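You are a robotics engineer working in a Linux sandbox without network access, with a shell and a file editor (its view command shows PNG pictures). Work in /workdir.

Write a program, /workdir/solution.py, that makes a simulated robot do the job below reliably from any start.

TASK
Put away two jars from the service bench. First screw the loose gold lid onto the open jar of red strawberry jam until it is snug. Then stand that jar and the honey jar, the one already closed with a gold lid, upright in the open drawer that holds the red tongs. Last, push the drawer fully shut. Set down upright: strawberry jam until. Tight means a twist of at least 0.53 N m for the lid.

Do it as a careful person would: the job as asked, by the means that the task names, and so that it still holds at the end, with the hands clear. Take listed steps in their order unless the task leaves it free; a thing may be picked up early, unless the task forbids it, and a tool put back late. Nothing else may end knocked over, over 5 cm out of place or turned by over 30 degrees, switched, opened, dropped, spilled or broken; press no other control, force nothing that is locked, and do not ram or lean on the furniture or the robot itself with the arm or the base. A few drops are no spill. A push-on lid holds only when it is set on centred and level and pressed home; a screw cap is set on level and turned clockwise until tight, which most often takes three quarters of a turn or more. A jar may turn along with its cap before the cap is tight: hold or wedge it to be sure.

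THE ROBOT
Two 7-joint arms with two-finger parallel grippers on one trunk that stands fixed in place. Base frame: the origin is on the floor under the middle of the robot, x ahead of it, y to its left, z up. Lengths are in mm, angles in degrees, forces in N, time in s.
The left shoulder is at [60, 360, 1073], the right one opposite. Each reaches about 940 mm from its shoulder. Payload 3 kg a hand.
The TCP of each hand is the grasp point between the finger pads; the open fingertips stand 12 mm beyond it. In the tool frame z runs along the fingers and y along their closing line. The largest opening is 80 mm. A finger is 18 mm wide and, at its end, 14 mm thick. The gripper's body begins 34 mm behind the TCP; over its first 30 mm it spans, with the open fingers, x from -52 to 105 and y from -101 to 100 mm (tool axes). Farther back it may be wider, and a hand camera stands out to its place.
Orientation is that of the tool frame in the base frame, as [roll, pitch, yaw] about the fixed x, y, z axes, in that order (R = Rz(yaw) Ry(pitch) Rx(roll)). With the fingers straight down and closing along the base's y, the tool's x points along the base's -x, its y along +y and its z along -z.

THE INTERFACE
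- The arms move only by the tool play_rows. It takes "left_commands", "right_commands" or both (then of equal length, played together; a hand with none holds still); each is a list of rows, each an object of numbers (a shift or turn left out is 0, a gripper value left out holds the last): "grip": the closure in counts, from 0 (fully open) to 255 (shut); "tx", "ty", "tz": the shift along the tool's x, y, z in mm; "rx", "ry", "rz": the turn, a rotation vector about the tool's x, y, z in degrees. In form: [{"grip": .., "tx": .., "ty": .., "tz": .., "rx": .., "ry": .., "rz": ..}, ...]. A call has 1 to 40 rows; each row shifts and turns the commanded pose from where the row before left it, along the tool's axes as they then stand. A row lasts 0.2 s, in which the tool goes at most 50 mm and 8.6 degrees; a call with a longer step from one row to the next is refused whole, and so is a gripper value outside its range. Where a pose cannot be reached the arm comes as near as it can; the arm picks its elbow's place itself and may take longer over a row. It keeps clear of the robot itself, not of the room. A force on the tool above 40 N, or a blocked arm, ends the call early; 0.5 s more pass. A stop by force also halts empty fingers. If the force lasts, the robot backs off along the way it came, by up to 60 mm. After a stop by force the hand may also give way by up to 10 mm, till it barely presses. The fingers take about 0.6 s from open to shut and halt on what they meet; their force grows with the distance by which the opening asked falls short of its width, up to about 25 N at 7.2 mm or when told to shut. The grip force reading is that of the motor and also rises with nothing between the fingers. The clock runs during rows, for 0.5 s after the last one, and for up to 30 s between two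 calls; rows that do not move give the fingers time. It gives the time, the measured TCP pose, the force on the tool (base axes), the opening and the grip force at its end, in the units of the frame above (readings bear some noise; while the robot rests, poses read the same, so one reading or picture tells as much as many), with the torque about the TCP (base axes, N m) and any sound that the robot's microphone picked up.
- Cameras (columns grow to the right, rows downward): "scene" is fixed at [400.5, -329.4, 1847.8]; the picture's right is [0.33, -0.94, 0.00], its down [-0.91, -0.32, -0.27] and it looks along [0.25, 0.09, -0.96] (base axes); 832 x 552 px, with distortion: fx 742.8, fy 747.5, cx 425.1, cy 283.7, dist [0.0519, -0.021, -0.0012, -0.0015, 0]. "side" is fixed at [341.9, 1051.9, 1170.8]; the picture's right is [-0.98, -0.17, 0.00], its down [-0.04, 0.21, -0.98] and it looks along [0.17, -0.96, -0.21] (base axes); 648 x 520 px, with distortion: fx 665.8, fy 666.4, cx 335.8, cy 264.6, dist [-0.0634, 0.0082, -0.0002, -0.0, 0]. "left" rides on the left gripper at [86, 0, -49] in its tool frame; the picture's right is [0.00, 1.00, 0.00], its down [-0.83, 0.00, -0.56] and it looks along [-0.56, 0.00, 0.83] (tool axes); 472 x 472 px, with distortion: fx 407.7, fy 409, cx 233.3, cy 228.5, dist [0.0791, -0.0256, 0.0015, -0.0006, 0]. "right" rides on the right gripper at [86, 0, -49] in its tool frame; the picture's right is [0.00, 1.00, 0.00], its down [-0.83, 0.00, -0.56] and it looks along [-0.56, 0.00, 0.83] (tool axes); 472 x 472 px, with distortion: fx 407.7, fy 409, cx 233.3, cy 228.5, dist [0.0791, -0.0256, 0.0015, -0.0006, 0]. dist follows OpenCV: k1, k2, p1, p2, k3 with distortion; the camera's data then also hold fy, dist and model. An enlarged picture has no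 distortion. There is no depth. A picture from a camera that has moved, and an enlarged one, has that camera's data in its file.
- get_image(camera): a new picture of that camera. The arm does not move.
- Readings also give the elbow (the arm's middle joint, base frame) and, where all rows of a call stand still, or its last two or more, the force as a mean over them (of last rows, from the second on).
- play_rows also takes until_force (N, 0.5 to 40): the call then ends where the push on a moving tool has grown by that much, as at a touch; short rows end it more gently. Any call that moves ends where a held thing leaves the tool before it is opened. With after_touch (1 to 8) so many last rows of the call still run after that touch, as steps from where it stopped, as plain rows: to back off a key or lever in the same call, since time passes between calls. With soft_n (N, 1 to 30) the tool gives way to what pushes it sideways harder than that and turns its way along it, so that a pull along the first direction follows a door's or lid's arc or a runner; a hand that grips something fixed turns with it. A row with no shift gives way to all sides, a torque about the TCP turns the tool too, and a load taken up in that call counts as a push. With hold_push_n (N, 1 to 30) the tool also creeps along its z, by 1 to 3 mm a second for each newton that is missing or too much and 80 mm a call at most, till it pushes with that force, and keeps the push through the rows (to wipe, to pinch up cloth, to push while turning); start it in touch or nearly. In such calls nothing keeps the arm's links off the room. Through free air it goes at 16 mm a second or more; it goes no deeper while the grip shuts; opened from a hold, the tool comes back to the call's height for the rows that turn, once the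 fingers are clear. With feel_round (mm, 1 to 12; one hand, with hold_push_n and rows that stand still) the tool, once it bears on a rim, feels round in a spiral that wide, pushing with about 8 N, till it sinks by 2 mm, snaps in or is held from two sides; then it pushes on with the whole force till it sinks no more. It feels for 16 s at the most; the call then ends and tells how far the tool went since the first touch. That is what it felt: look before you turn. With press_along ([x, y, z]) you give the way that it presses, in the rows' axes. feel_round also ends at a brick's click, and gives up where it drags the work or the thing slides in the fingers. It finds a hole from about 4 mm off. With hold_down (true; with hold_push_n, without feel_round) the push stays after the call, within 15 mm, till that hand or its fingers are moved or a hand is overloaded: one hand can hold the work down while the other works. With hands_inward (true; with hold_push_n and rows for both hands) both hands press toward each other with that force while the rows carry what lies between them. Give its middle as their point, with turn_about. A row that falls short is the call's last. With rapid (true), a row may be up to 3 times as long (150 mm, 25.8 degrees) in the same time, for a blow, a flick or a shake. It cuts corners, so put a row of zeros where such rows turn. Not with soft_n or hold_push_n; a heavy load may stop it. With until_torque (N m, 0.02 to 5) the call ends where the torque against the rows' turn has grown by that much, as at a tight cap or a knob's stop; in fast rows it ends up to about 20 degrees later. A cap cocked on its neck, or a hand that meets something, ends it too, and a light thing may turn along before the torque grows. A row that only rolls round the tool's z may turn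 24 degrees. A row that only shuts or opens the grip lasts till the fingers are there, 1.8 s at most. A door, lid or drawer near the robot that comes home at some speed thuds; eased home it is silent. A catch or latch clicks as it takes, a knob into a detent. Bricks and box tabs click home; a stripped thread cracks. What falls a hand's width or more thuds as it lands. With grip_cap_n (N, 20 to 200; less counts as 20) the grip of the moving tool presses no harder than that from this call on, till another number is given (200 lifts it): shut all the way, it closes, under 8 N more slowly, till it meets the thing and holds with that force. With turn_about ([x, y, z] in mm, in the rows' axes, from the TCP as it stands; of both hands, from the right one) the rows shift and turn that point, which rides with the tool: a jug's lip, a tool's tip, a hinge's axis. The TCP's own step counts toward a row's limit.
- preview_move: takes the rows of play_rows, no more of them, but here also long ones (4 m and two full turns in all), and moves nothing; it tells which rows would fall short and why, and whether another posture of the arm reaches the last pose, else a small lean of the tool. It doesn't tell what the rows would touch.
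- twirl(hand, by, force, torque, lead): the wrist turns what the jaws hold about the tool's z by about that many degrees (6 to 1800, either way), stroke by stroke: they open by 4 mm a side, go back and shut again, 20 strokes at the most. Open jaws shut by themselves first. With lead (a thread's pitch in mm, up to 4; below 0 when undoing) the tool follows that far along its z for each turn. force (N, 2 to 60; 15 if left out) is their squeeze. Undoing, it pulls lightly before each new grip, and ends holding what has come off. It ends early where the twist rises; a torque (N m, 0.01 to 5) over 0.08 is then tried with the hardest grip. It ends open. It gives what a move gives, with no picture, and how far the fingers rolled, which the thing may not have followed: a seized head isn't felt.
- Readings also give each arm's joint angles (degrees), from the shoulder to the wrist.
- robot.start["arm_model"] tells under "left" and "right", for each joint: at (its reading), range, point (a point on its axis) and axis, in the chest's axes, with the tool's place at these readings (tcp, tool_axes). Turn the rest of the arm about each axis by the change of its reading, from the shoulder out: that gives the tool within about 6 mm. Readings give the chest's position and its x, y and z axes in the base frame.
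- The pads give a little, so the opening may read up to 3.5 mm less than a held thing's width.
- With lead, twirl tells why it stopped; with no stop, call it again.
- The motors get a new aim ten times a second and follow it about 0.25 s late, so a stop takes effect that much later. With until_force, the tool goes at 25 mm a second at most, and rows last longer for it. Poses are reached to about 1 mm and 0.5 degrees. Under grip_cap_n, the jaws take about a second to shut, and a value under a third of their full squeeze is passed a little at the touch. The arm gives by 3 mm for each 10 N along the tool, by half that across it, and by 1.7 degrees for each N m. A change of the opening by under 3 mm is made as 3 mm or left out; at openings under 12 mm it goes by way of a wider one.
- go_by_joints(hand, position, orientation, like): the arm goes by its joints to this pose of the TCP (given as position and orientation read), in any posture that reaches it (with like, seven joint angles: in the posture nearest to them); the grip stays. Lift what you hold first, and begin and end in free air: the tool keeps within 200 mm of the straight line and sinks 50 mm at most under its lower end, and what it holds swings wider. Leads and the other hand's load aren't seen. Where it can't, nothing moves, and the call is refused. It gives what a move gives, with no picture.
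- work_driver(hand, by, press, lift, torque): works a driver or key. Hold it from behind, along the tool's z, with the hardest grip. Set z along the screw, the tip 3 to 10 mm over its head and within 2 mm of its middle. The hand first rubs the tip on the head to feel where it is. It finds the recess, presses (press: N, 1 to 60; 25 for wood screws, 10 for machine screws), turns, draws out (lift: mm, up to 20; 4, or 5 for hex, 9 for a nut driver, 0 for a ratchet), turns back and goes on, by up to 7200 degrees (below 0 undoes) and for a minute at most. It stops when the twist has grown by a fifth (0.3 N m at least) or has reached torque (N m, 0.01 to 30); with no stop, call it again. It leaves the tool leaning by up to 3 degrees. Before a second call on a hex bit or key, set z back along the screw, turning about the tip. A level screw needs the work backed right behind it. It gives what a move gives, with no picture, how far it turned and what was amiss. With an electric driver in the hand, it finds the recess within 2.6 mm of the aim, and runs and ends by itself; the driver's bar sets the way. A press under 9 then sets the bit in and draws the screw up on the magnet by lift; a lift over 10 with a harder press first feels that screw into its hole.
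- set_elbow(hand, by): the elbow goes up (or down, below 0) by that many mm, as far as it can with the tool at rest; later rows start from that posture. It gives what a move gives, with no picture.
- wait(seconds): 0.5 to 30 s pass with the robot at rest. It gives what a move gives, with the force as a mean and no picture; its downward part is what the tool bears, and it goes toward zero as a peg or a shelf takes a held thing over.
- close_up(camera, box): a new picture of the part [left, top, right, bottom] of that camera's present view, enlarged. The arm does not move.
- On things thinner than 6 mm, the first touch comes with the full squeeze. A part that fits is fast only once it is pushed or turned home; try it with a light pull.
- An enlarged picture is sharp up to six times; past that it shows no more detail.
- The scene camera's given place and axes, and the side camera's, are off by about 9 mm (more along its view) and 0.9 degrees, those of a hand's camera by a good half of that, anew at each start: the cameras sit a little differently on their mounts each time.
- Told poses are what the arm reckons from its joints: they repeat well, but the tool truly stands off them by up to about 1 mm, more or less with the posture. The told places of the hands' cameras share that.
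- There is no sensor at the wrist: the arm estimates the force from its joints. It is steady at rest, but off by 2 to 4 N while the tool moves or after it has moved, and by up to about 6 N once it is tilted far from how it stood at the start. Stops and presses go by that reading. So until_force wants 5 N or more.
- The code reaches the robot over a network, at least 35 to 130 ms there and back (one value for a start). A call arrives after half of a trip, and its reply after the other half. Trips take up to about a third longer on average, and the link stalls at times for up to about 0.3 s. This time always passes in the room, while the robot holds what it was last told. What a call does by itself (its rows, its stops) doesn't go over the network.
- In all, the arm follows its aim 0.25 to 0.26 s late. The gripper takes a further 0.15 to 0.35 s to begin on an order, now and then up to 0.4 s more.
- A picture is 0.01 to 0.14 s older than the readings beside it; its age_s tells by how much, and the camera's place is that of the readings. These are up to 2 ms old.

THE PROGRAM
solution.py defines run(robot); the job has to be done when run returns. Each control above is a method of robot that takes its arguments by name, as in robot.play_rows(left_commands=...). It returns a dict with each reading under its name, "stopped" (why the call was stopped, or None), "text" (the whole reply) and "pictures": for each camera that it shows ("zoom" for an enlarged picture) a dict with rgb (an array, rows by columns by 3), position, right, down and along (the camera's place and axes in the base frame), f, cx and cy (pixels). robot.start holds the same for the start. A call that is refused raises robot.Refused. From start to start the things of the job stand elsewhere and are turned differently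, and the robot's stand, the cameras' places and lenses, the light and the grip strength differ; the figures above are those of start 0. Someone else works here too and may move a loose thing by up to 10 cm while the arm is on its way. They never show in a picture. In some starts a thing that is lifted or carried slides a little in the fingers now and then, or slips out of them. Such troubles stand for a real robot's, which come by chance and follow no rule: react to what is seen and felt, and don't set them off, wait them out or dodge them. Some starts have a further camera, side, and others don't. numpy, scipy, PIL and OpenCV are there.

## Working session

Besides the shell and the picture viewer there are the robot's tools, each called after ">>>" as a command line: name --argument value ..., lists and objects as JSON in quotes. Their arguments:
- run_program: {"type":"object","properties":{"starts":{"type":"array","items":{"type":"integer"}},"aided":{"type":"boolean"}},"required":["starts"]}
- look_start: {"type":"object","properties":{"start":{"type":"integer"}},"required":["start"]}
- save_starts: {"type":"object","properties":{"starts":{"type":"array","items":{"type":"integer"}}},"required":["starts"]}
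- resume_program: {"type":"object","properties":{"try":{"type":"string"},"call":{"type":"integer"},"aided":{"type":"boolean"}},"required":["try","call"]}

Start 0 reads:
time_s: 0.0
left_position: [593.1, 32.5, 1218.2]
left_orientation: [180.0, 0.0, -180.0]
left_wrist_force: [0.0, 0.0, 0.0]
left_wrist_torque: [0.0, 0.0, 0.0]
left_opening: 80.0
left_grip_force: 0.2
left_joint angles: [27.2, 12.7, 5.1, 80.3, -1.1, 87.1, 32.3]
left_elbow: [190.1, 285.1, 1363.1]
right_position: [355.8, -376.2, 1213.8]
right_orientation: [-180.0, 0.0, 180.0]
right_wrist_force: [0.0, 0.0, 0.0]
right_wrist_torque: [0.0, 0.0, 0.0]
right_opening: 80.0
right_grip_force: 0.0
right_joint angles: [4.1, -47.8, -4.7, 138.8, -3.5, 88.9, 1.0]
right_elbow: [-118.0, -380.1, 1346.1]
chest position: [0.0, -0.0, 1073.1]
chest axes: [[1.0, 0.0, 0.0], [0.0, 1.0, 0.0], [0.0, 0.0, 1.0]]
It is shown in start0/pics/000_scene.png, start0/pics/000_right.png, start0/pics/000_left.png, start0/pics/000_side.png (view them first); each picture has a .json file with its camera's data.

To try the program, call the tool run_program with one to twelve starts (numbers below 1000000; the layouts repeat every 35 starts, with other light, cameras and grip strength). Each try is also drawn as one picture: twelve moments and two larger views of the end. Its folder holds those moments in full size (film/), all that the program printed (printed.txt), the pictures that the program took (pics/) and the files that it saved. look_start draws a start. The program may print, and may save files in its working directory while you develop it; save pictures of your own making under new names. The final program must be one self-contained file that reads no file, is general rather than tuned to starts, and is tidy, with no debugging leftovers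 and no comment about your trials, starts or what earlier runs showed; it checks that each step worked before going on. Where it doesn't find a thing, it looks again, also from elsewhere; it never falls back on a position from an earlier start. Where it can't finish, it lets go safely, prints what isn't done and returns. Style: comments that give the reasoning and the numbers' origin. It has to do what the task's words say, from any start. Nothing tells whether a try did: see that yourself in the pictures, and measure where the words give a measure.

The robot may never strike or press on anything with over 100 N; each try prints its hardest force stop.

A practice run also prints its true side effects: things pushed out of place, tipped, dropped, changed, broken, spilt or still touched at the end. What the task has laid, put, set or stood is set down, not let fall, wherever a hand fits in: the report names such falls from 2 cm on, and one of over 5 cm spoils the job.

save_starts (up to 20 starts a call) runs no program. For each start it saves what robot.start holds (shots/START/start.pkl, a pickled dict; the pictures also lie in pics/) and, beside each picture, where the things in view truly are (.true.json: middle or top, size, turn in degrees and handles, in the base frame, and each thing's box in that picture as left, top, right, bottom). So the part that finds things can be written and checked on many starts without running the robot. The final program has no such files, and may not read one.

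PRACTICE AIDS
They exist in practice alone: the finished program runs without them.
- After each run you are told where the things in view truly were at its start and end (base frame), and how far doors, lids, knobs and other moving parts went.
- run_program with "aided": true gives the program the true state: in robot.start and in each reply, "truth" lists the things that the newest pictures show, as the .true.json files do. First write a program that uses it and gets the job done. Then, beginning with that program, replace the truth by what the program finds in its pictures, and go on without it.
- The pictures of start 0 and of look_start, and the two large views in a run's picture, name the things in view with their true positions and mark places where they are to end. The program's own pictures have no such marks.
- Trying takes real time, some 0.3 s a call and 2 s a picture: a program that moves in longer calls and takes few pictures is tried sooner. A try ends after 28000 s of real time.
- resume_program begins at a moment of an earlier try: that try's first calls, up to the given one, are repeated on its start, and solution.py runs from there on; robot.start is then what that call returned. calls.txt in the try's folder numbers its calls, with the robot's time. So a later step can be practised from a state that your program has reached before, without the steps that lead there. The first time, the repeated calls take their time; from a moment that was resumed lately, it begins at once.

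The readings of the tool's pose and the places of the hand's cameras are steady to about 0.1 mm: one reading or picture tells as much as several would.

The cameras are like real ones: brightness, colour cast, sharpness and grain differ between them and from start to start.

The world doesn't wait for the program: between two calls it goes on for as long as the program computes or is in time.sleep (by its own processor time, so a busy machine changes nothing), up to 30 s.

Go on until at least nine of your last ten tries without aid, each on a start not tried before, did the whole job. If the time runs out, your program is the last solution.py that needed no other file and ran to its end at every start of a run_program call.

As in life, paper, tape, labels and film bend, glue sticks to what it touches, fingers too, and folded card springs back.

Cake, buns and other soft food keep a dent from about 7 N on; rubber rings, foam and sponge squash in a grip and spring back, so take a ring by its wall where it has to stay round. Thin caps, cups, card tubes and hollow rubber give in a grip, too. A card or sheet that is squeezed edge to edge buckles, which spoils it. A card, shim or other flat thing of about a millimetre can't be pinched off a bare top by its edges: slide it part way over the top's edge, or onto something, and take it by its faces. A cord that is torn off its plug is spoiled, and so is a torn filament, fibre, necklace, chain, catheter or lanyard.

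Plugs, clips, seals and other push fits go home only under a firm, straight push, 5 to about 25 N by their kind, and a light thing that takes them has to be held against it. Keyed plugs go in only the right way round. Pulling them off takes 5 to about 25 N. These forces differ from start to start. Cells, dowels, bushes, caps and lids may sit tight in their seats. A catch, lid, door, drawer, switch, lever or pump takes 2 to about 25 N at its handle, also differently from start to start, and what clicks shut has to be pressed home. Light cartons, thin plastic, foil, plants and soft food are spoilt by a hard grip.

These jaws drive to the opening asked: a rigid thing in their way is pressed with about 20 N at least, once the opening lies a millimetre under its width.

```bash
cd /workdir; ls -la . start0 start0/pics; cat start0/pics/*.json; nproc; python3 -c "import cv2, scipy, numpy; print(cv2.__version__, scipy.__version__, numpy.__version__)"
```

```text
.:
total 16
drwxr-xr-x  4 agent agent 4096 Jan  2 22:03 .
drwxr-xr-x 22 root  root  4096 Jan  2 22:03 ..
drwxr-xr-x  2 agent agent 4096 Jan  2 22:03 pics
drwxr-xr-x  3 agent agent 4096 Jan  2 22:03 start0

start0:
total 12
drwxr-xr-x 3 agent agent 4096 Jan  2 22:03 .
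drwxr-xr-x 4 agent agent 4096 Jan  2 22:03 ..
drwxr-xr-x 2 agent agent 4096 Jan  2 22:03 pics

start0/pics:
total 1544
drwxr-xr-x 2 agent agent   4096 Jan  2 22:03 .
drwxr-xr-x 3 agent agent   4096 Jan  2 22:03 ..
-rw-r--r-- 1 agent agent    268 Jan  1  1970 000_left.json
-rw-r--r-- 1 agent agent 325865 Jan  1  1970 000_left.png
-rw-r--r-- 1 agent agent    270 Jan  1  1970 000_right.json
-rw-r--r-- 1 agent agent 245869 Jan  1  1970 000_right.png
-rw-r--r-- 1 agent agent    275 Jan  1  1970 000_scene.json
-rw-r--r-- 1 agent agent 566251 Jan  1  1970 000_scene.png
-rw-r--r-- 1 agent agent    275 Jan  1  1970 000_side.json
-rw-r--r-- 1 agent agent 408200 Jan  1  1970 000_side.png
{"position": [508.3, 32.3, 1266.1], "right": [-0.0011, 1.0, 0.001], "down": [0.8278, 0.0003, 0.561], "along": [0.561, 0.0014, -0.8278], "f": 407.7, "cx": 233.3, "cy": 228.5, "fy": 409.0, "dist": [0.0791, -0.0256, 0.0015, -0.0006, 0], "model": "radial", "age_s": 0.021}{"position": [268.6, -375.5, 1262.8], "right": [-0.0006, 1.0, 0.001], "down": [0.8276, -0.0, 0.5614], "along": [0.5614, 0.0011, -0.8276], "f": 407.7, "cx": 233.3, "cy": 228.5, "fy": 409.0, "dist": [0.0791, -0.0256, 0.0015, -0.0006, 0], "model": "radial", "age_s": 0.026}{"position": [400.5, -329.4, 1847.8], "right": [0.331, -0.9436, 0.0], "down": [-0.9097, -0.3191, -0.2656], "along": [0.2506, 0.0879, -0.9641], "f": 742.8, "cx": 425.1, "cy": 283.7, "fy": 747.5, "dist": [0.0519, -0.021, -0.0012, -0.0015, 0], "model": "radial", "age_s": 0.029}{"position": [341.9, 1051.9, 1170.8], "right": [-0.9849, -0.1731, 0.0], "down": [-0.0368, 0.2094, -0.9771], "along": [0.1692, -0.9624, -0.2126], "f": 665.8, "cx": 335.8, "cy": 264.6, "fy": 666.4, "dist": [-0.0634, 0.0082, -0.0002, -0.0, 0], "model": "radial", "age_s": 0.028}2
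4.12.0 1.16.1 2.3.5
```

View /workdir/start0/pics/000_scene.png

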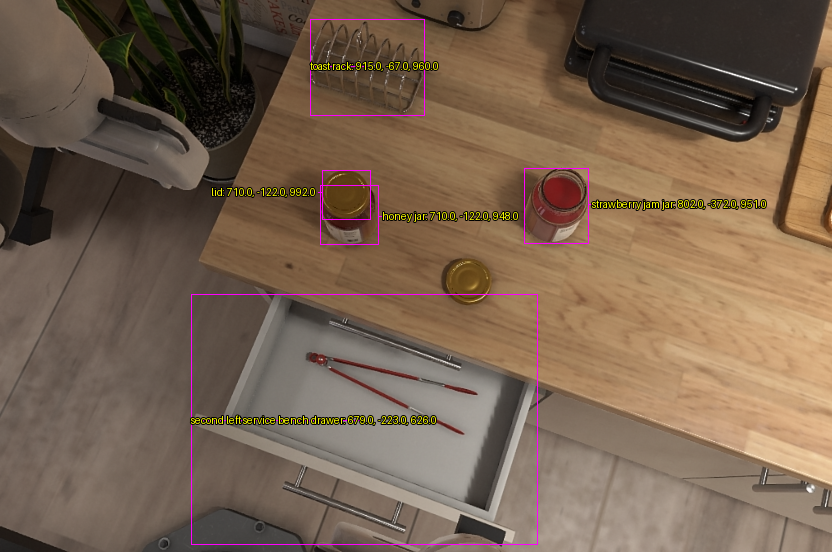

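View /workdir/start0/pics/000_side.png

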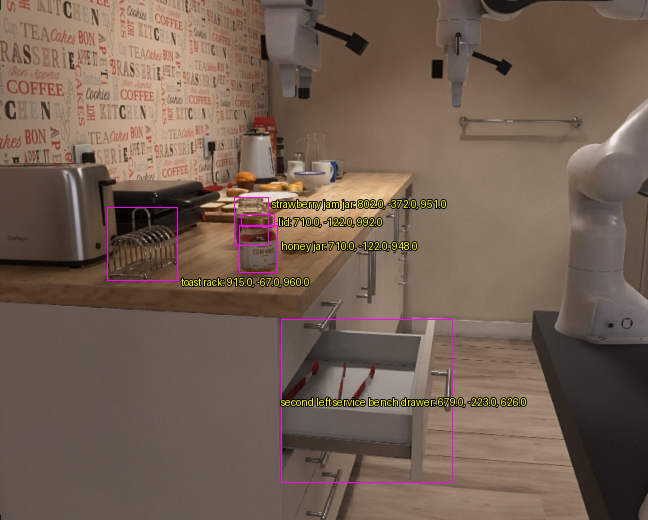

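View /workdir/start0/pics/000_left.png

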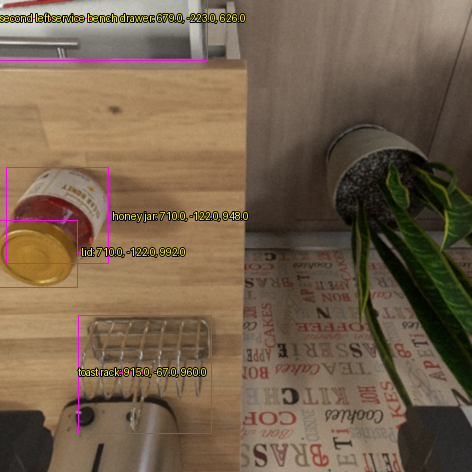

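View /workdir/start0/pics/000_right.png

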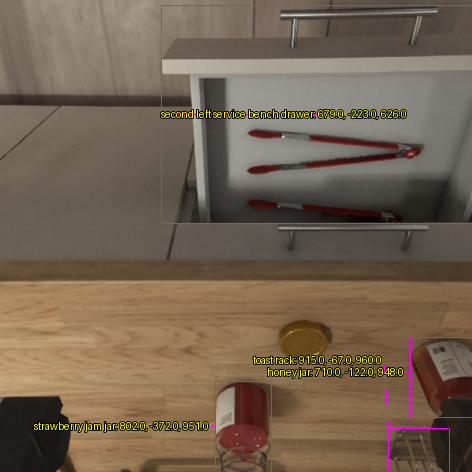

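>>> save_starts --starts '[0,1,2,3,4,5,6,7,8,9,10,11,12,13,14,15,16,17,18,19]'

```text
shots/0: start.pkl, pics/000_scene.true.json, pics/000_right.true.json, pics/000_left.true.json, pics/000_side.true.json
shots/1: start.pkl, pics/000_scene.true.json, pics/000_right.true.json, pics/000_left.true.json, pics/000_side.true.json
shots/2: start.pkl, pics/000_scene.true.json, pics/000_right.true.json, pics/000_left.true.json, pics/000_side.true.json
shots/3: start.pkl, pics/000_scene.true.json, pics/000_right.true.json, pics/000_left.true.json, pics/000_side.true.json
shots/4: start.pkl, pics/000_scene.true.json, pics/000_right.true.json, pics/000_left.true.json, pics/000_side.true.json
shots/5: start.pkl, pics/000_scene.true.json, pics/000_right.true.json, pics/000_left.true.json, pics/000_side.true.json
shots/6: start.pkl, pics/000_scene.true.json, pics/000_right.true.json, pics/000_left.true.json, pics/000_side.true.json
shots/7: start.pkl, pics/000_scene.true.json, pics/000_right.true.json, pics/000_left.true.json, pics/000_side.true.json
shots/8: start.pkl, pics/000_scene.true.json, pics/000_right.true.json, pics/000_left.true.json, pics/000_side.true.json
shots/9: start.pkl, pics/000_scene.true.json, pics/000_right.true.json, pics/000_left.true.json, pics/000_side.true.json
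shots/10: start.pkl, pics/000_scene.true.json, pics/000_right.true.json, pics/000_left.true.json, pics/000_side.true.json
shots/11: start.pkl, pics/000_scene.true.json, pics/000_right.true.json, pics/000_left.true.json, pics/000_side.true.json
shots/12: start.pkl, pics/000_scene.true.json, pics/000_right.true.json, pics/000_left.true.json, pics/000_side.true.json
shots/13: start.pkl, pics/000_scene.true.json, pics/000_right.true.json, pics/000_left.true.json, pics/000_side.true.json
shots/14: start.pkl, pics/000_scene.true.json, pics/000_right.true.json, pics/000_left.true.json, pics/000_side.true.json
shots/15: start.pkl, pics/000_scene.true.json, pics/000_right.true.json, pics/000_left.true.json, pics/000_side.true.json
shots/16: start.pkl, pics/000_scene.true.json, pics/000_right.true.json, pics/000_left.true.json, pics/000_side.true.json
shots/17: start.pkl, pics/000_scene.true.json, pics/000_right.true.json, pics/000_left.true.json, pics/000_side.true.json
shots/18: start.pkl, pics/000_scene.true.json, pics/000_right.true.json, pics/000_left.true.json, pics/000_side.true.json
shots/19: start.pkl, pics/000_scene.true.json, pics/000_right.true.json, pics/000_left.true.json, pics/000_side.true.json
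```

```bash
cd /workdir; ls shots/0 shots/0/pics; cat shots/0/pics/000_scene.true.json; echo; cat shots/1/pics/000_scene.true.json; echo; python3 -c "
import pickle
s=pickle.load(open('shots/0/start.pkl','rb'))
for k,v in s.items():
    if k=='pictures':
        for c,p in v.items(): print(c,{a:(b if a!='rgb' else b.shape) for a,b in p.items()})
    else: print(k,repr(v))
"
```

```text
shots/0:
pics
start.pkl

shots/0/pics:
000_left.json
000_left.png
000_left.true.json
000_right.json
000_right.png
000_right.true.json
000_scene.json
000_scene.png
000_scene.true.json
000_side.json
000_side.png
000_side.true.json
{"time_s": 0.0, "things": [{"name": "strawberry jam jar", "centre": [802.0, -372.0, 951.0], "size": [72.0, 72.0, 103.0], "yaw": 33.0, "tilt": 0, "foot_top_z": [900.0, 1003.0], "box": [524, 168, 588, 243]}, {"name": "honey jar", "centre": [710.0, -122.0, 948.0], "size": [70.0, 70.0, 96.0], "yaw": -142.0, "tilt": 0, "foot_top_z": [900.0, 996.0], "box": [320, 185, 378, 244]}, {"name": "second left service bench drawer", "centre": [679.0, -223.0, 626.0], "handles": [[350.0, -223.0, 645.0]], "moves": "slides", "axis": [-1.0, 0.0, 0.0], "now": 240.0, "shut_open": [0.0, 655.0], "box": [191, 294, 537, 544]}, {"name": "lid", "centre": [710.0, -122.0, 992.0], "size": [60.0, 59.0, 14.0], "yaw": -142.0, "tilt": 0, "foot_top_z": [985.0, 999.0], "box": [322, 170, 370, 219]}, {"name": "toast rack", "centre": [915.0, -67.0, 960.0], "size": [150.0, 76.0, 120.0], "yaw": -90.0, "tilt": 0, "foot_top_z": [900.0, 1020.0], "handles": [[915.0, -67.0, 1018.0]], "box": [310, 19, 424, 115]}]}
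{"time_s": 0.0, "things": [{"name": "strawberry jam jar", "centre": [690.0, -199.0, 951.0], "size": [72.0, 72.0, 103.0], "yaw": -80.0, "tilt": 0, "foot_top_z": [900.0, 1003.0], "box": [489, 157, 522, 207]}, {"name": "honey jar", "centre": [712.0, 185.0, 948.0], "size": [70.0, 70.0, 96.0], "yaw": -131.0, "tilt": 0, "foot_top_z": [900.0, 996.0], "box": [340, 164, 370, 200]}, {"name": "second left service bench drawer", "centre": [679.0, 77.0, 626.0], "handles": [[350.0, 77.0, 645.0]], "moves": "slides", "axis": [-1.0, 0.0, 0.0], "now": 240.0, "shut_open": [0.0, 655.0], "box": [295, 262, 494, 364]}, {"name": "lid", "centre": [712.0, 185.0, 992.0], "size": [60.0, 59.0, 14.0], "yaw": -131.0, "tilt": 0, "foot_top_z": [985.0, 999.0], "box": [340, 152, 364, 171]}, {"name": "lid", "centre": [615.0, -60.0, 907.0], "size": [61.0, 61.0, 14.0], "yaw": -90.0, "tilt": 0, "foot_top_z": [900.0, 914.0], "box": [438, 205, 462, 226]}, {"name": "toast rack", "centre": [850.0, 170.0, 960.0], "size": [150.0, 76.0, 120.0], "yaw": -90.0, "tilt": 0, "foot_top_z": [900.0, 1020.0], "handles": [[850.0, 170.0, 1018.0]], "box": [341, 121, 395, 170]}]}
stopped None
text 'time_s: 0.0\nleft_position: [593.1, 32.5, 1218.2]\nleft_orientation: [180.0, 0.0, -180.0]\nleft_wrist_force: [0.0, 0.0, 0.0]\nleft_wrist_torque: [0.0, 0.0, 0.0]\nleft_opening: 80.0\nleft_grip_force: 0.2\nleft_joint angles: [27.2, 12.7, 5.1, 80.3, -1.1, 87.1, 32.3]\nleft_elbow: [190.1, 285.1, 1363.1]\nright_position: [355.8, -376.2, 1213.8]\nright_orientation: [-180.0, 0.0, 180.0]\nright_wrist_force: [0.0, 0.0, 0.0]\nright_wrist_torque: [0.0, 0.0, 0.0]\nright_opening: 80.0\nright_grip_force: 0.0\nright_joint angles: [4.1, -47.8, -4.7, 138.8, -3.5, 88.9, 1.0]\nright_elbow: [-118.0, -380.1, 1346.1]\nchest position: [0.0, -0.0, 1073.1]\nchest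 axes: [[1.0, 0.0, 0.0], [0.0, 1.0, 0.0], [0.0, 0.0, 1.0]]'
time_s 0.0
left_position [593.1, 32.5, 1218.2]
left_orientation [180.0, 0.0, -180.0]
left_wrist_force [0.0, 0.0, 0.0]
left_wrist_torque [0.0, 0.0, 0.0]
left_opening 80.0
left_grip_force 0.2
left_joint angles [27.2, 12.7, 5.1, 80.3, -1.1, 87.1, 32.3]
left_elbow [190.1, 285.1, 1363.1]
right_position [355.8, -376.2, 1213.8]
right_orientation [-180.0, 0.0, 180.0]
right_wrist_force [0.0, 0.0, 0.0]
right_wrist_torque [0.0, 0.0, 0.0]
right_opening 80.0
right_grip_force 0.0
right_joint angles [4.1, -47.8, -4.7, 138.8, -3.5, 88.9, 1.0]
right_elbow [-118.0, -380.1, 1346.1]
chest position [0.0, -0.0, 1073.1]
chest axes [[1.0, 0.0, 0.0], [0.0, 1.0, 0.0], [0.0, 0.0, 1.0]]
scene {'position': array([ 400.5, -329.4, 1847.8]), 'right': array([ 0.331 , -0.9436,  0.    ]), 'down': array([-0.9097, -0.3191, -0.2656]), 'along': array([ 0.2506,  0.0879, -0.9641]), 'f': 742.8, 'cx': 425.1, 'cy': 283.7, 'fy': 747.5, 'dist': array([ 0.0519, -0.021 , -0.0012, -0.0015,  0.    ]), 'model': 'radial', 'age_s': 0.029, 'rgb': (552, 832, 3)}
right {'position': array([ 268.6, -375.5, 1262.8]), 'right': array([-6.e-04,  1.e+00,  1.e-03]), 'down': array([ 0.8276, -0.    ,  0.5614]), 'along': array([ 0.5614,  0.0011, -0.8276]), 'f': 407.7, 'cx': 233.3, 'cy': 228.5, 'fy': 409.0, 'dist': array([ 0.0791, -0.0256,  0.0015, -0.0006,  0.    ]), 'model': 'radial', 'age_s': 0.026, 'rgb': (472, 472, 3)}
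left {'position': array([ 508.3,   32.3, 1266.1]), 'right': array([-0.0011,  1.    ,  0.001 ]), 'down': array([8.278e-01, 3.000e-04, 5.610e-01]), 'along': array([ 0.561 ,  0.0014, -0.8278]), 'f': 407.7, 'cx': 233.3, 'cy': 228.5, 'fy': 409.0, 'dist': array([ 0.0791, -0.0256,  0.0015, -0.0006,  0.    ]), 'model': 'radial', 'age_s': 0.021, 'rgb': (472, 472, 3)}
side {'position': array([ 341.9, 1051.9, 1170.8]), 'right': array([-0.9849, -0.1731,  0.    ]), 'down': array([-0.0368,  0.2094, -0.9771]), 'along': array([ 0.1692, -0.9624, -0.2126]), 'f': 665.8, 'cx': 335.8, 'cy': 264.6, 'fy': 666.4, 'dist': array([-0.0634,  0.0082, -0.0002, -0.    ,  0.    ]), 'model': 'radial', 'age_s': 0.028, 'rgb': (520, 648, 3)}
arm_model {'left': {'at': [27.2, 12.75, 5.12, 80.28, -1.13, 87.05, 32.26], 'range': [[-164.0, 164.0], [-99.0, 99.0], [-164.0, 164.0], [6.0, 174.0], [-164.0, 164.0], [-33.0, 179.0], [-209.0, 119.0]], 'point': [[60.0, 360.0, 0.0], [60.0, 360.0, 0.0], [122.0, 328.1, 308.2], [189.9, 284.9, 290.1], [518.8, 79.4, 352.5], [518.8, 79.4, 352.5], [593.1, 32.5, 245.4]], 'axis': [[0.0, 0.0, -1.0], [0.4571, 0.8894, 0.0], [-0.1963, 0.1009, -0.9753], [0.5326, 0.8461, -0.0197], [-0.8446, 0.5329, 0.052], [0.5336, 0.8457, 0.0001], [0.0005, -0.0004, 1.0]], 'slides': [False, False, False, False, False, False, False], 'tcp': [593.1, 32.5, 145.4], 'tool_axes': [[-1.0, -0.0002, 0.0005], [-0.0002, 1.0, 0.0004], [-0.0005, 0.0004, -1.0]]}, 'right': {'at': [4.14, -47.78, -4.75, 138.83, -3.48, 88.85, 1.02], 'range': [[-164.0, 164.0], [-99.0, 99.0], [-164.0, 164.0], [6.0, 174.0], [-164.0, 164.0], [-33.0, 179.0], [-209.0, 119.0]], 'point': [[60.0, -360.0, 0.0], [60.0, -360.0, 0.0], [-173.4, -376.9, 212.3], [-117.8, -379.7, 273.2], [267.8, -378.0, 347.9], [267.8, -378.0, 347.9], [355.8, -376.3, 240.9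]], 'axis': [[0.0, 0.0, 1.0], [-0.0722, 0.9974, 0.0], [-0.7387, -0.0534, 0.6719], [-0.0164, 0.998, 0.0613], [0.9996, 0.0177, -0.0199], [-0.0177, 0.9998, 0.0005], [0.0001, 0.0006, -1.0]], 'slides': [False, False, False, False, False, False, False], 'tcp': [355.8, -376.3, 140.9], 'tool_axes': [[-1.0, 0.0001, -0.0001], [0.0001, 1.0, 0.0006], [0.0001, 0.0006, -1.0]]}}
```

```bash
cd /workdir; mkdir -p dev; cat > dev/montage.py <<'E'
import pickle,cv2,numpy as np,sys
def mont(ims,cols,sc=1.0):
    h=max(i.shape[0] for i in ims); w=max(i.shape[1] for i in ims)
    rows=(len(ims)+cols-1)//cols
    M=np.zeros((rows*h,cols*w,3),np.uint8)
    for k,i in enumerate(ims):
        r,c=divmod(k,cols); M[r*h:r*h+i.shape[0],c*w:c*w+i.shape[1]]=i
    return cv2.resize(M,None,fx=sc,fy=sc,interpolation=cv2.INTER_AREA)
if __name__=='__main__':
    for j,rg in enumerate([range(0,6),range(6,12),range(12,20)]):
        ims=[]
        for n in rg:
            s=pickle.load(open(f'shots/{n}/start.pkl','rb'))
            im=s['pictures']['scene']['rgb'][:,:,::-1].copy()
            cv2.putText(im,str(n),(10,30),0,1,(0,255,255),2)
            ims.append(im)
        cv2.imwrite(f'dev/m{j}.png',mont(ims,2 if j<2 else 3,0.9 if j<2 else 0.75))
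E
python3 dev/montage.py
```

```text
(no output)
```

View /workdir/dev/m0.png

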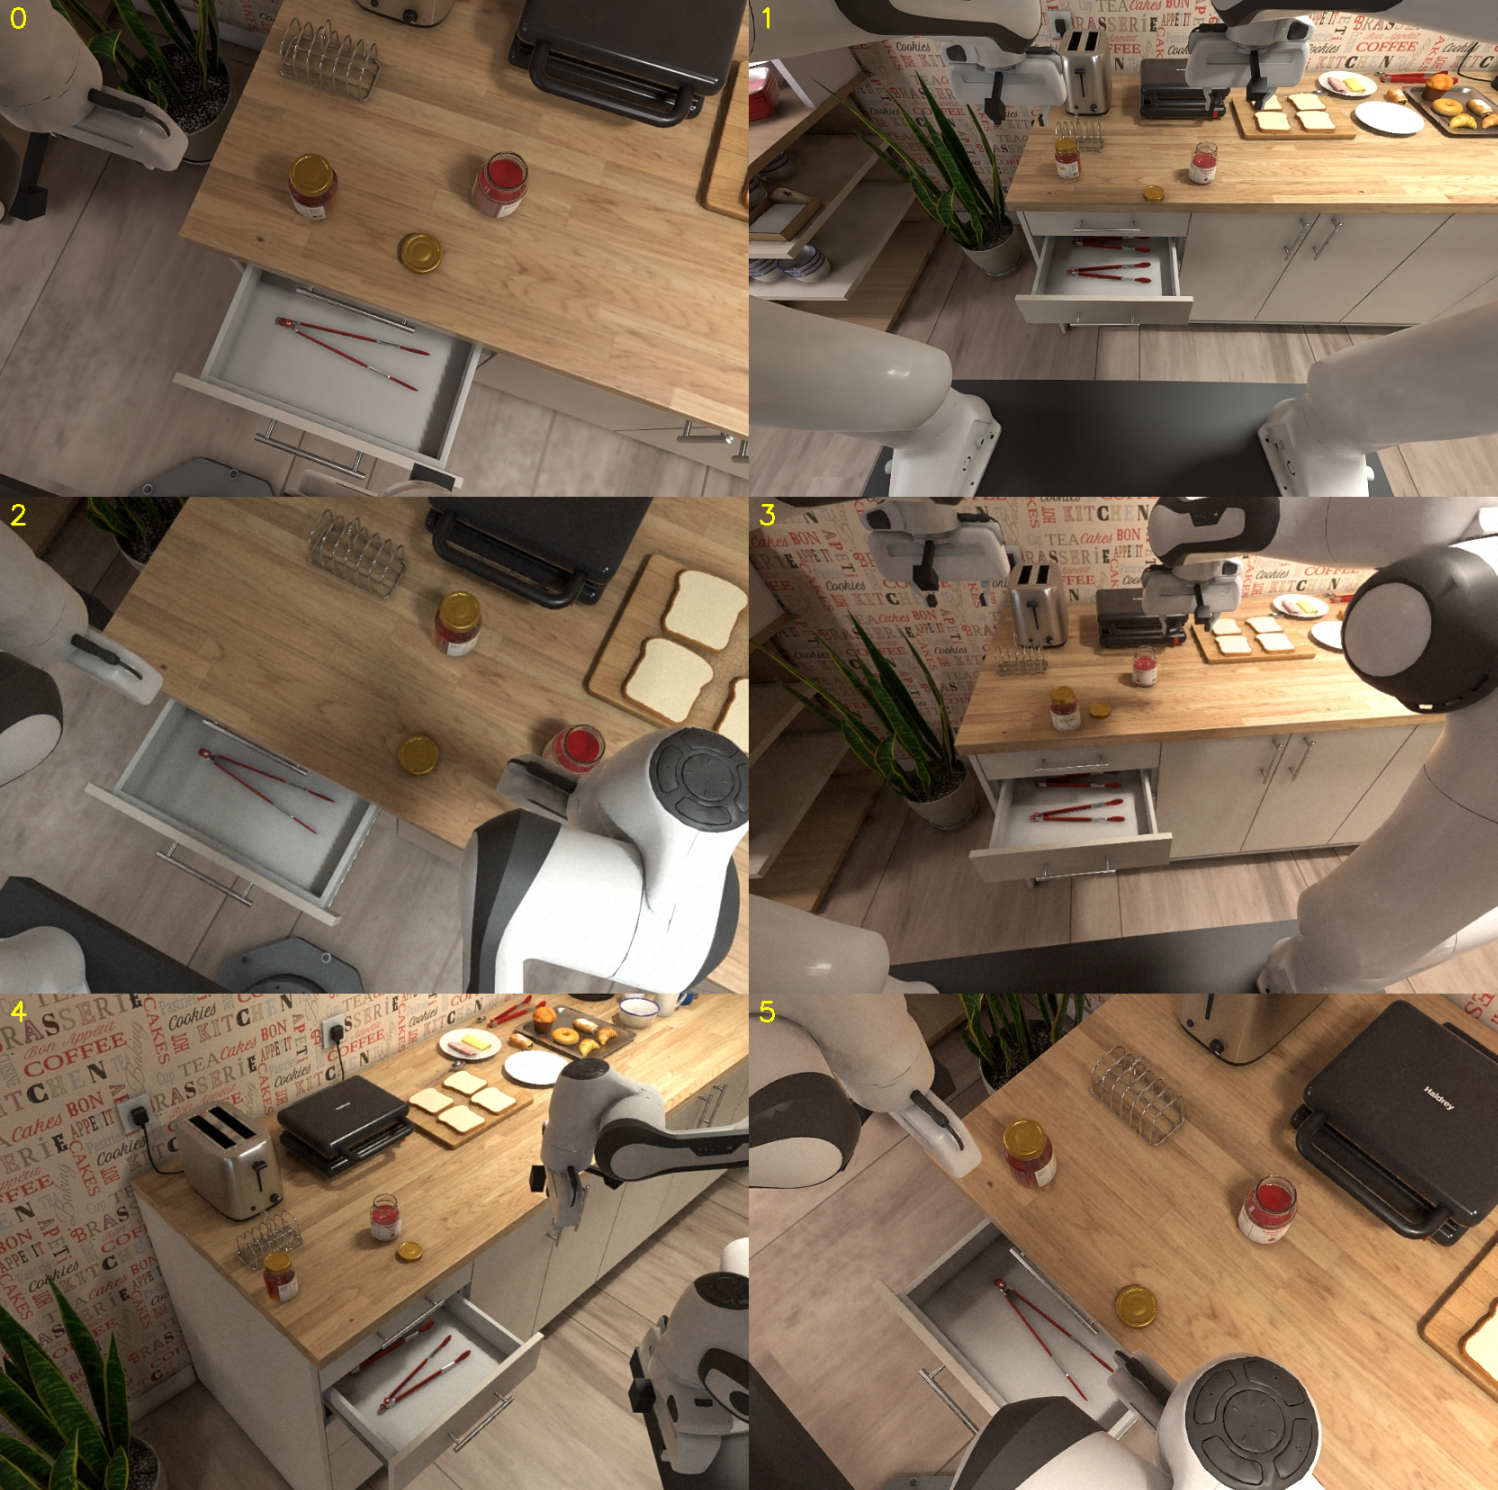

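View /workdir/dev/m1.png

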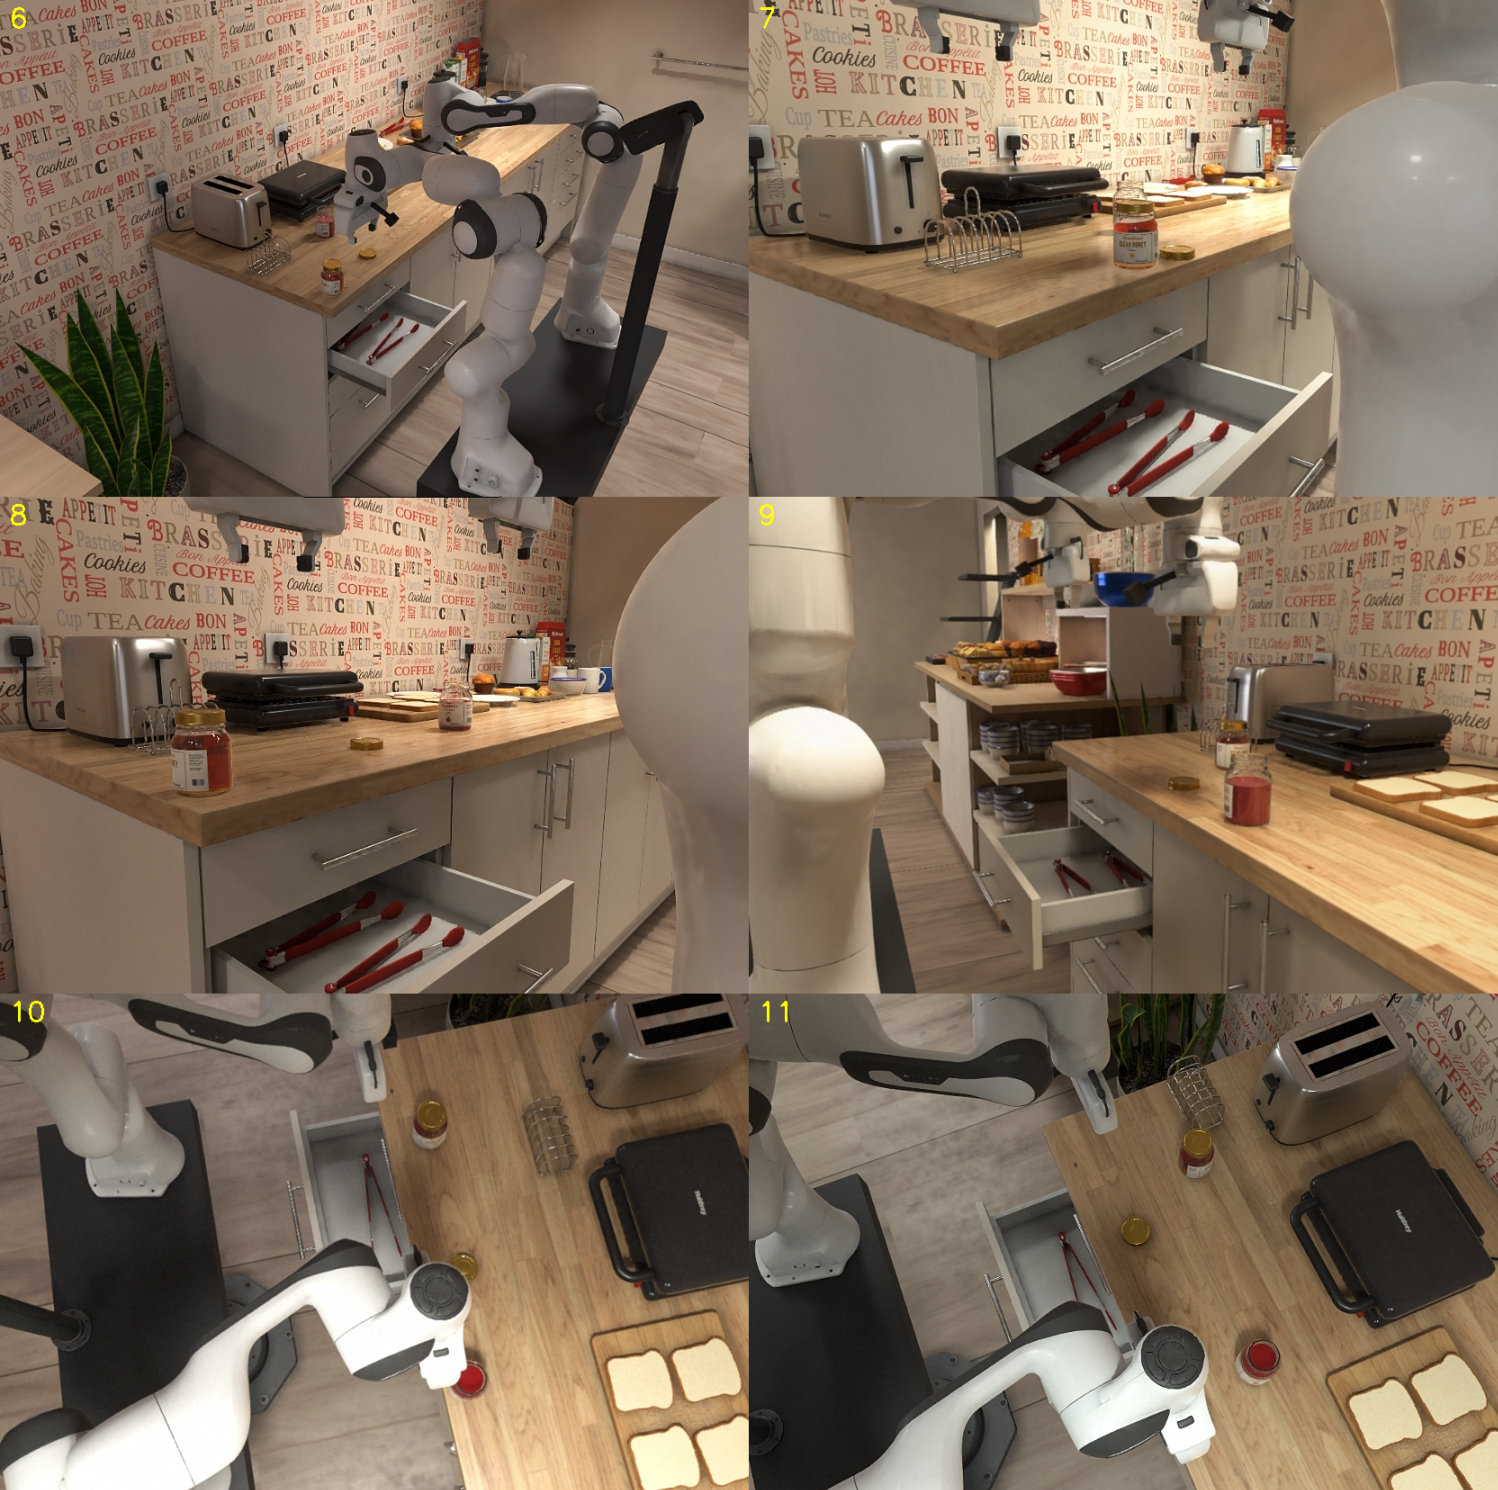

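View /workdir/dev/m2.png

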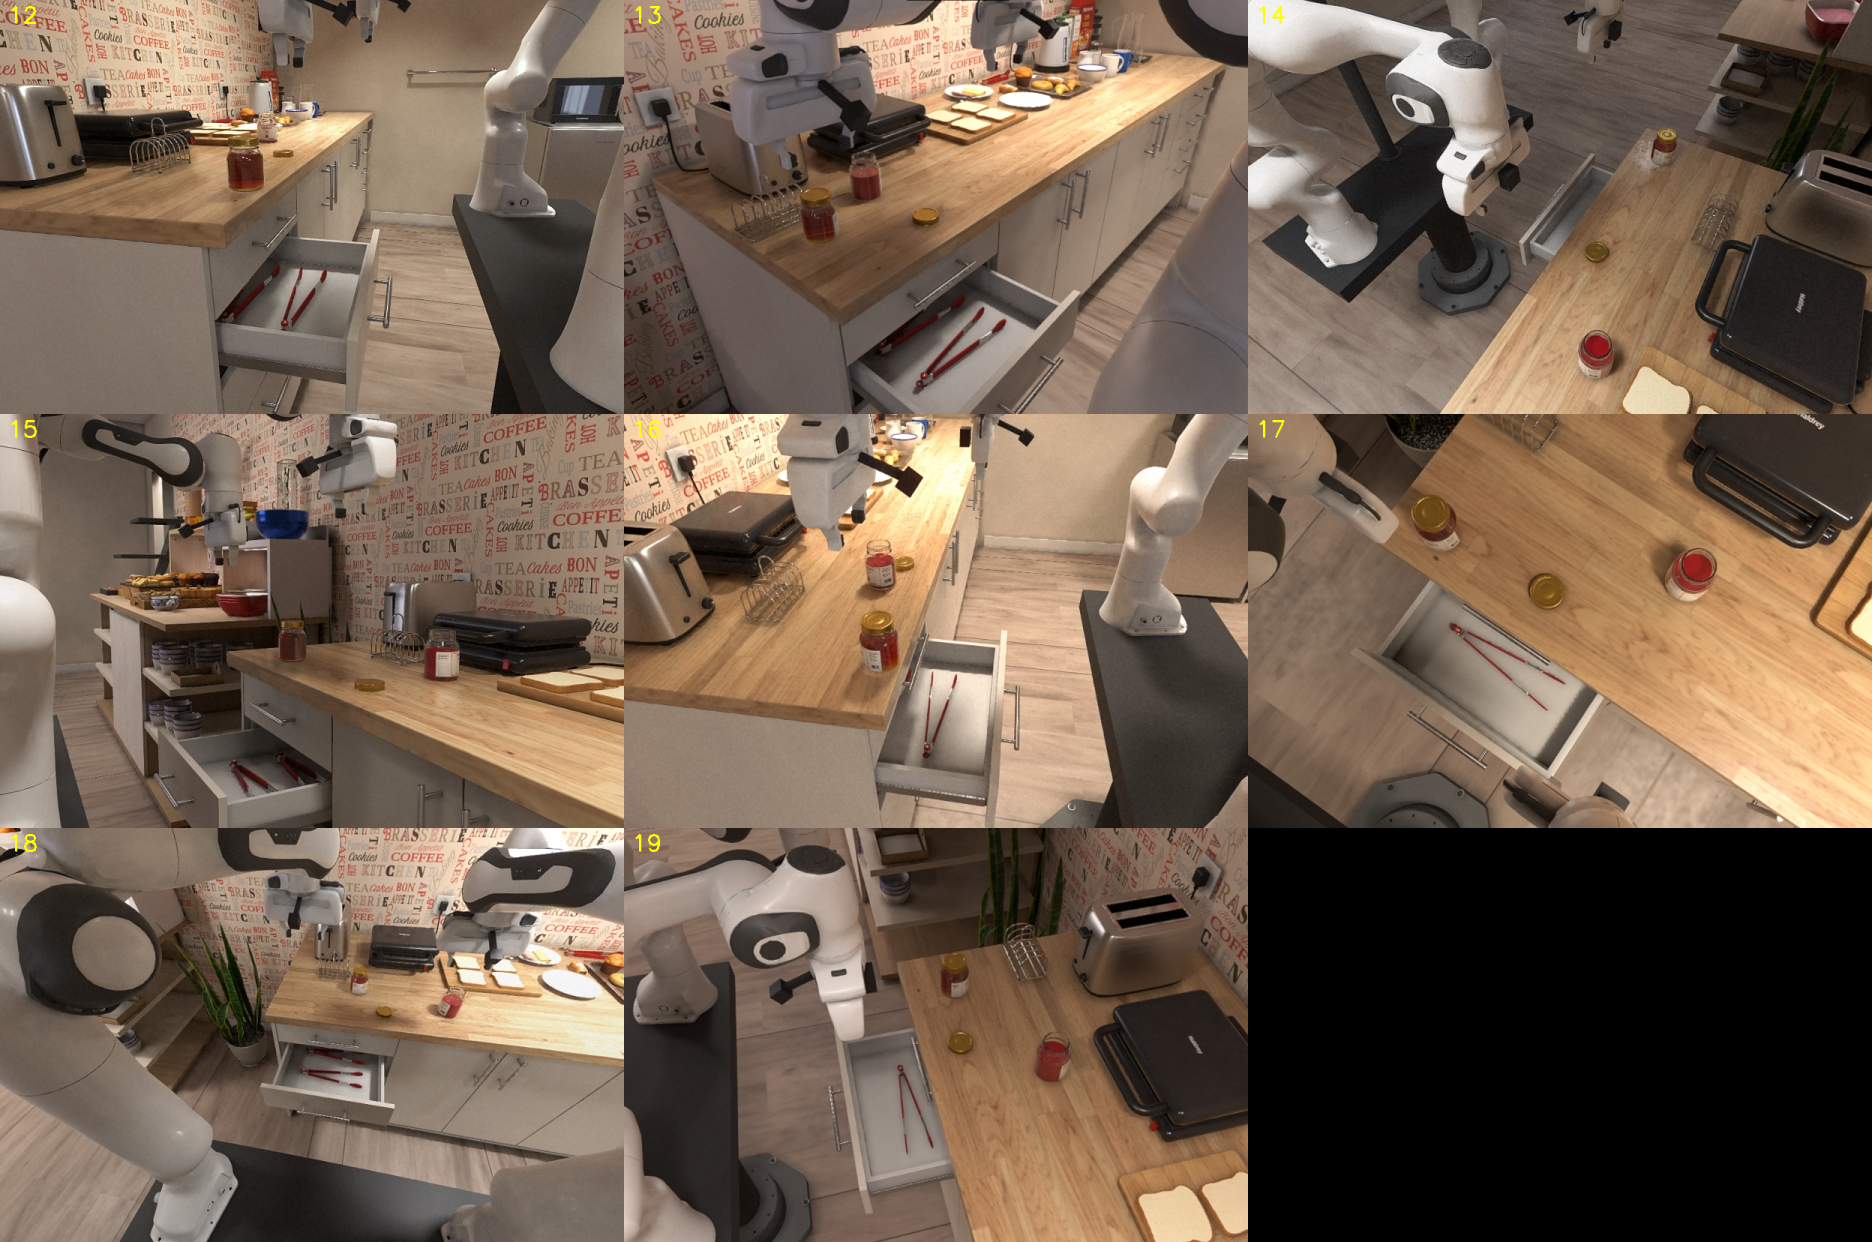

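```bash
cd /workdir; cat > dev/tab.py <<'E'
import json,pickle,glob,sys
import numpy as np
def truth(n):
    T={}
    for f in glob.glob(f'/workdir/shots/{n}/pics/*.true.json'):
        for t in json.load(open(f))['things']:
            nm=t['name']
            if nm=='lid': nm='lid' if t['centre'][2]<950 else 'hlid'
            T[nm]=t
    return T
if __name__=='__main__':
  for n in map(int,sys.argv[1:]):
    T=truth(n); s=pickle.load(open(f'shots/{n}/start.pkl','rb'))
    print(n,'L',s['left_position'],'R',s['right_position'],s['chest position'],'cam',s['pictures']['scene']['position'],s['pictures']['scene']['f'],s['pictures']['scene']['rgb'].shape, s['pictures']['left']['f'],s['pictures']['left']['rgb'].shape)
    print('    ',{k[:10]:(v['centre'][:2] if 'drawer' not in k else (v['centre'],v['handles'],v['now'],v['axis'])) for k,v in T.items() if k!='hlid'})
E
python3 dev/tab.py $(seq 0 19)
```

```text
0 L [593.1, 32.5, 1218.2] R [355.8, -376.2, 1213.8] [0.0, -0.0, 1073.1] cam [ 400.5 -329.4 1847.8] 742.8 (552, 832, 3) 407.7 (472, 472, 3)
     {'strawberry': [802.0, -372.0], 'honey jar': [710.0, -122.0], 'second lef': ([679.0, -223.0, 626.0], [[350.0, -223.0, 645.0]], 240.0, [-1.0, 0.0, 0.0]), 'toast rack': [915.0, -67.0]}
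1 L [534.9, 224.7, 1161.9] R [541.1, -198.5, 1192.9] [0.0, 0.0, 1072.9] cam [ -80.3    1.6 1498.4] 358.3 (552, 832, 3) 407.7 (472, 472, 3)
     {'strawberry': [690.0, -199.0], 'honey jar': [712.0, 185.0], 'second lef': ([679.0, 77.0, 626.0], [[350.0, 77.0, 645.0]], 240.0, [-1.0, 0.0, 0.0]), 'lid': [615.0, -60.0], 'toast rack': [850.0, 170.0]}
2 L [496.7, 315.1, 1182.7] R [583.2, -239.6, 1185.8] [0.1, 0.1, 1073.0] cam [ 422.7 -101.5 1885.1] 742.8 (552, 832, 3) 407.7 (472, 472, 3)Traceback (most recent call last):
  File "/workdir/dev/tab.py", line 15, in <module>
    print('    ',{k[:10]:(v['centre'][:2] if 'drawer' not in k else (v['centre'],v['handles'],v['now'],v['axis'])) for k,v in T.items() if k!='hlid'})
                                                                     ~^^^^^^^^^^
KeyError: 'centre'
```

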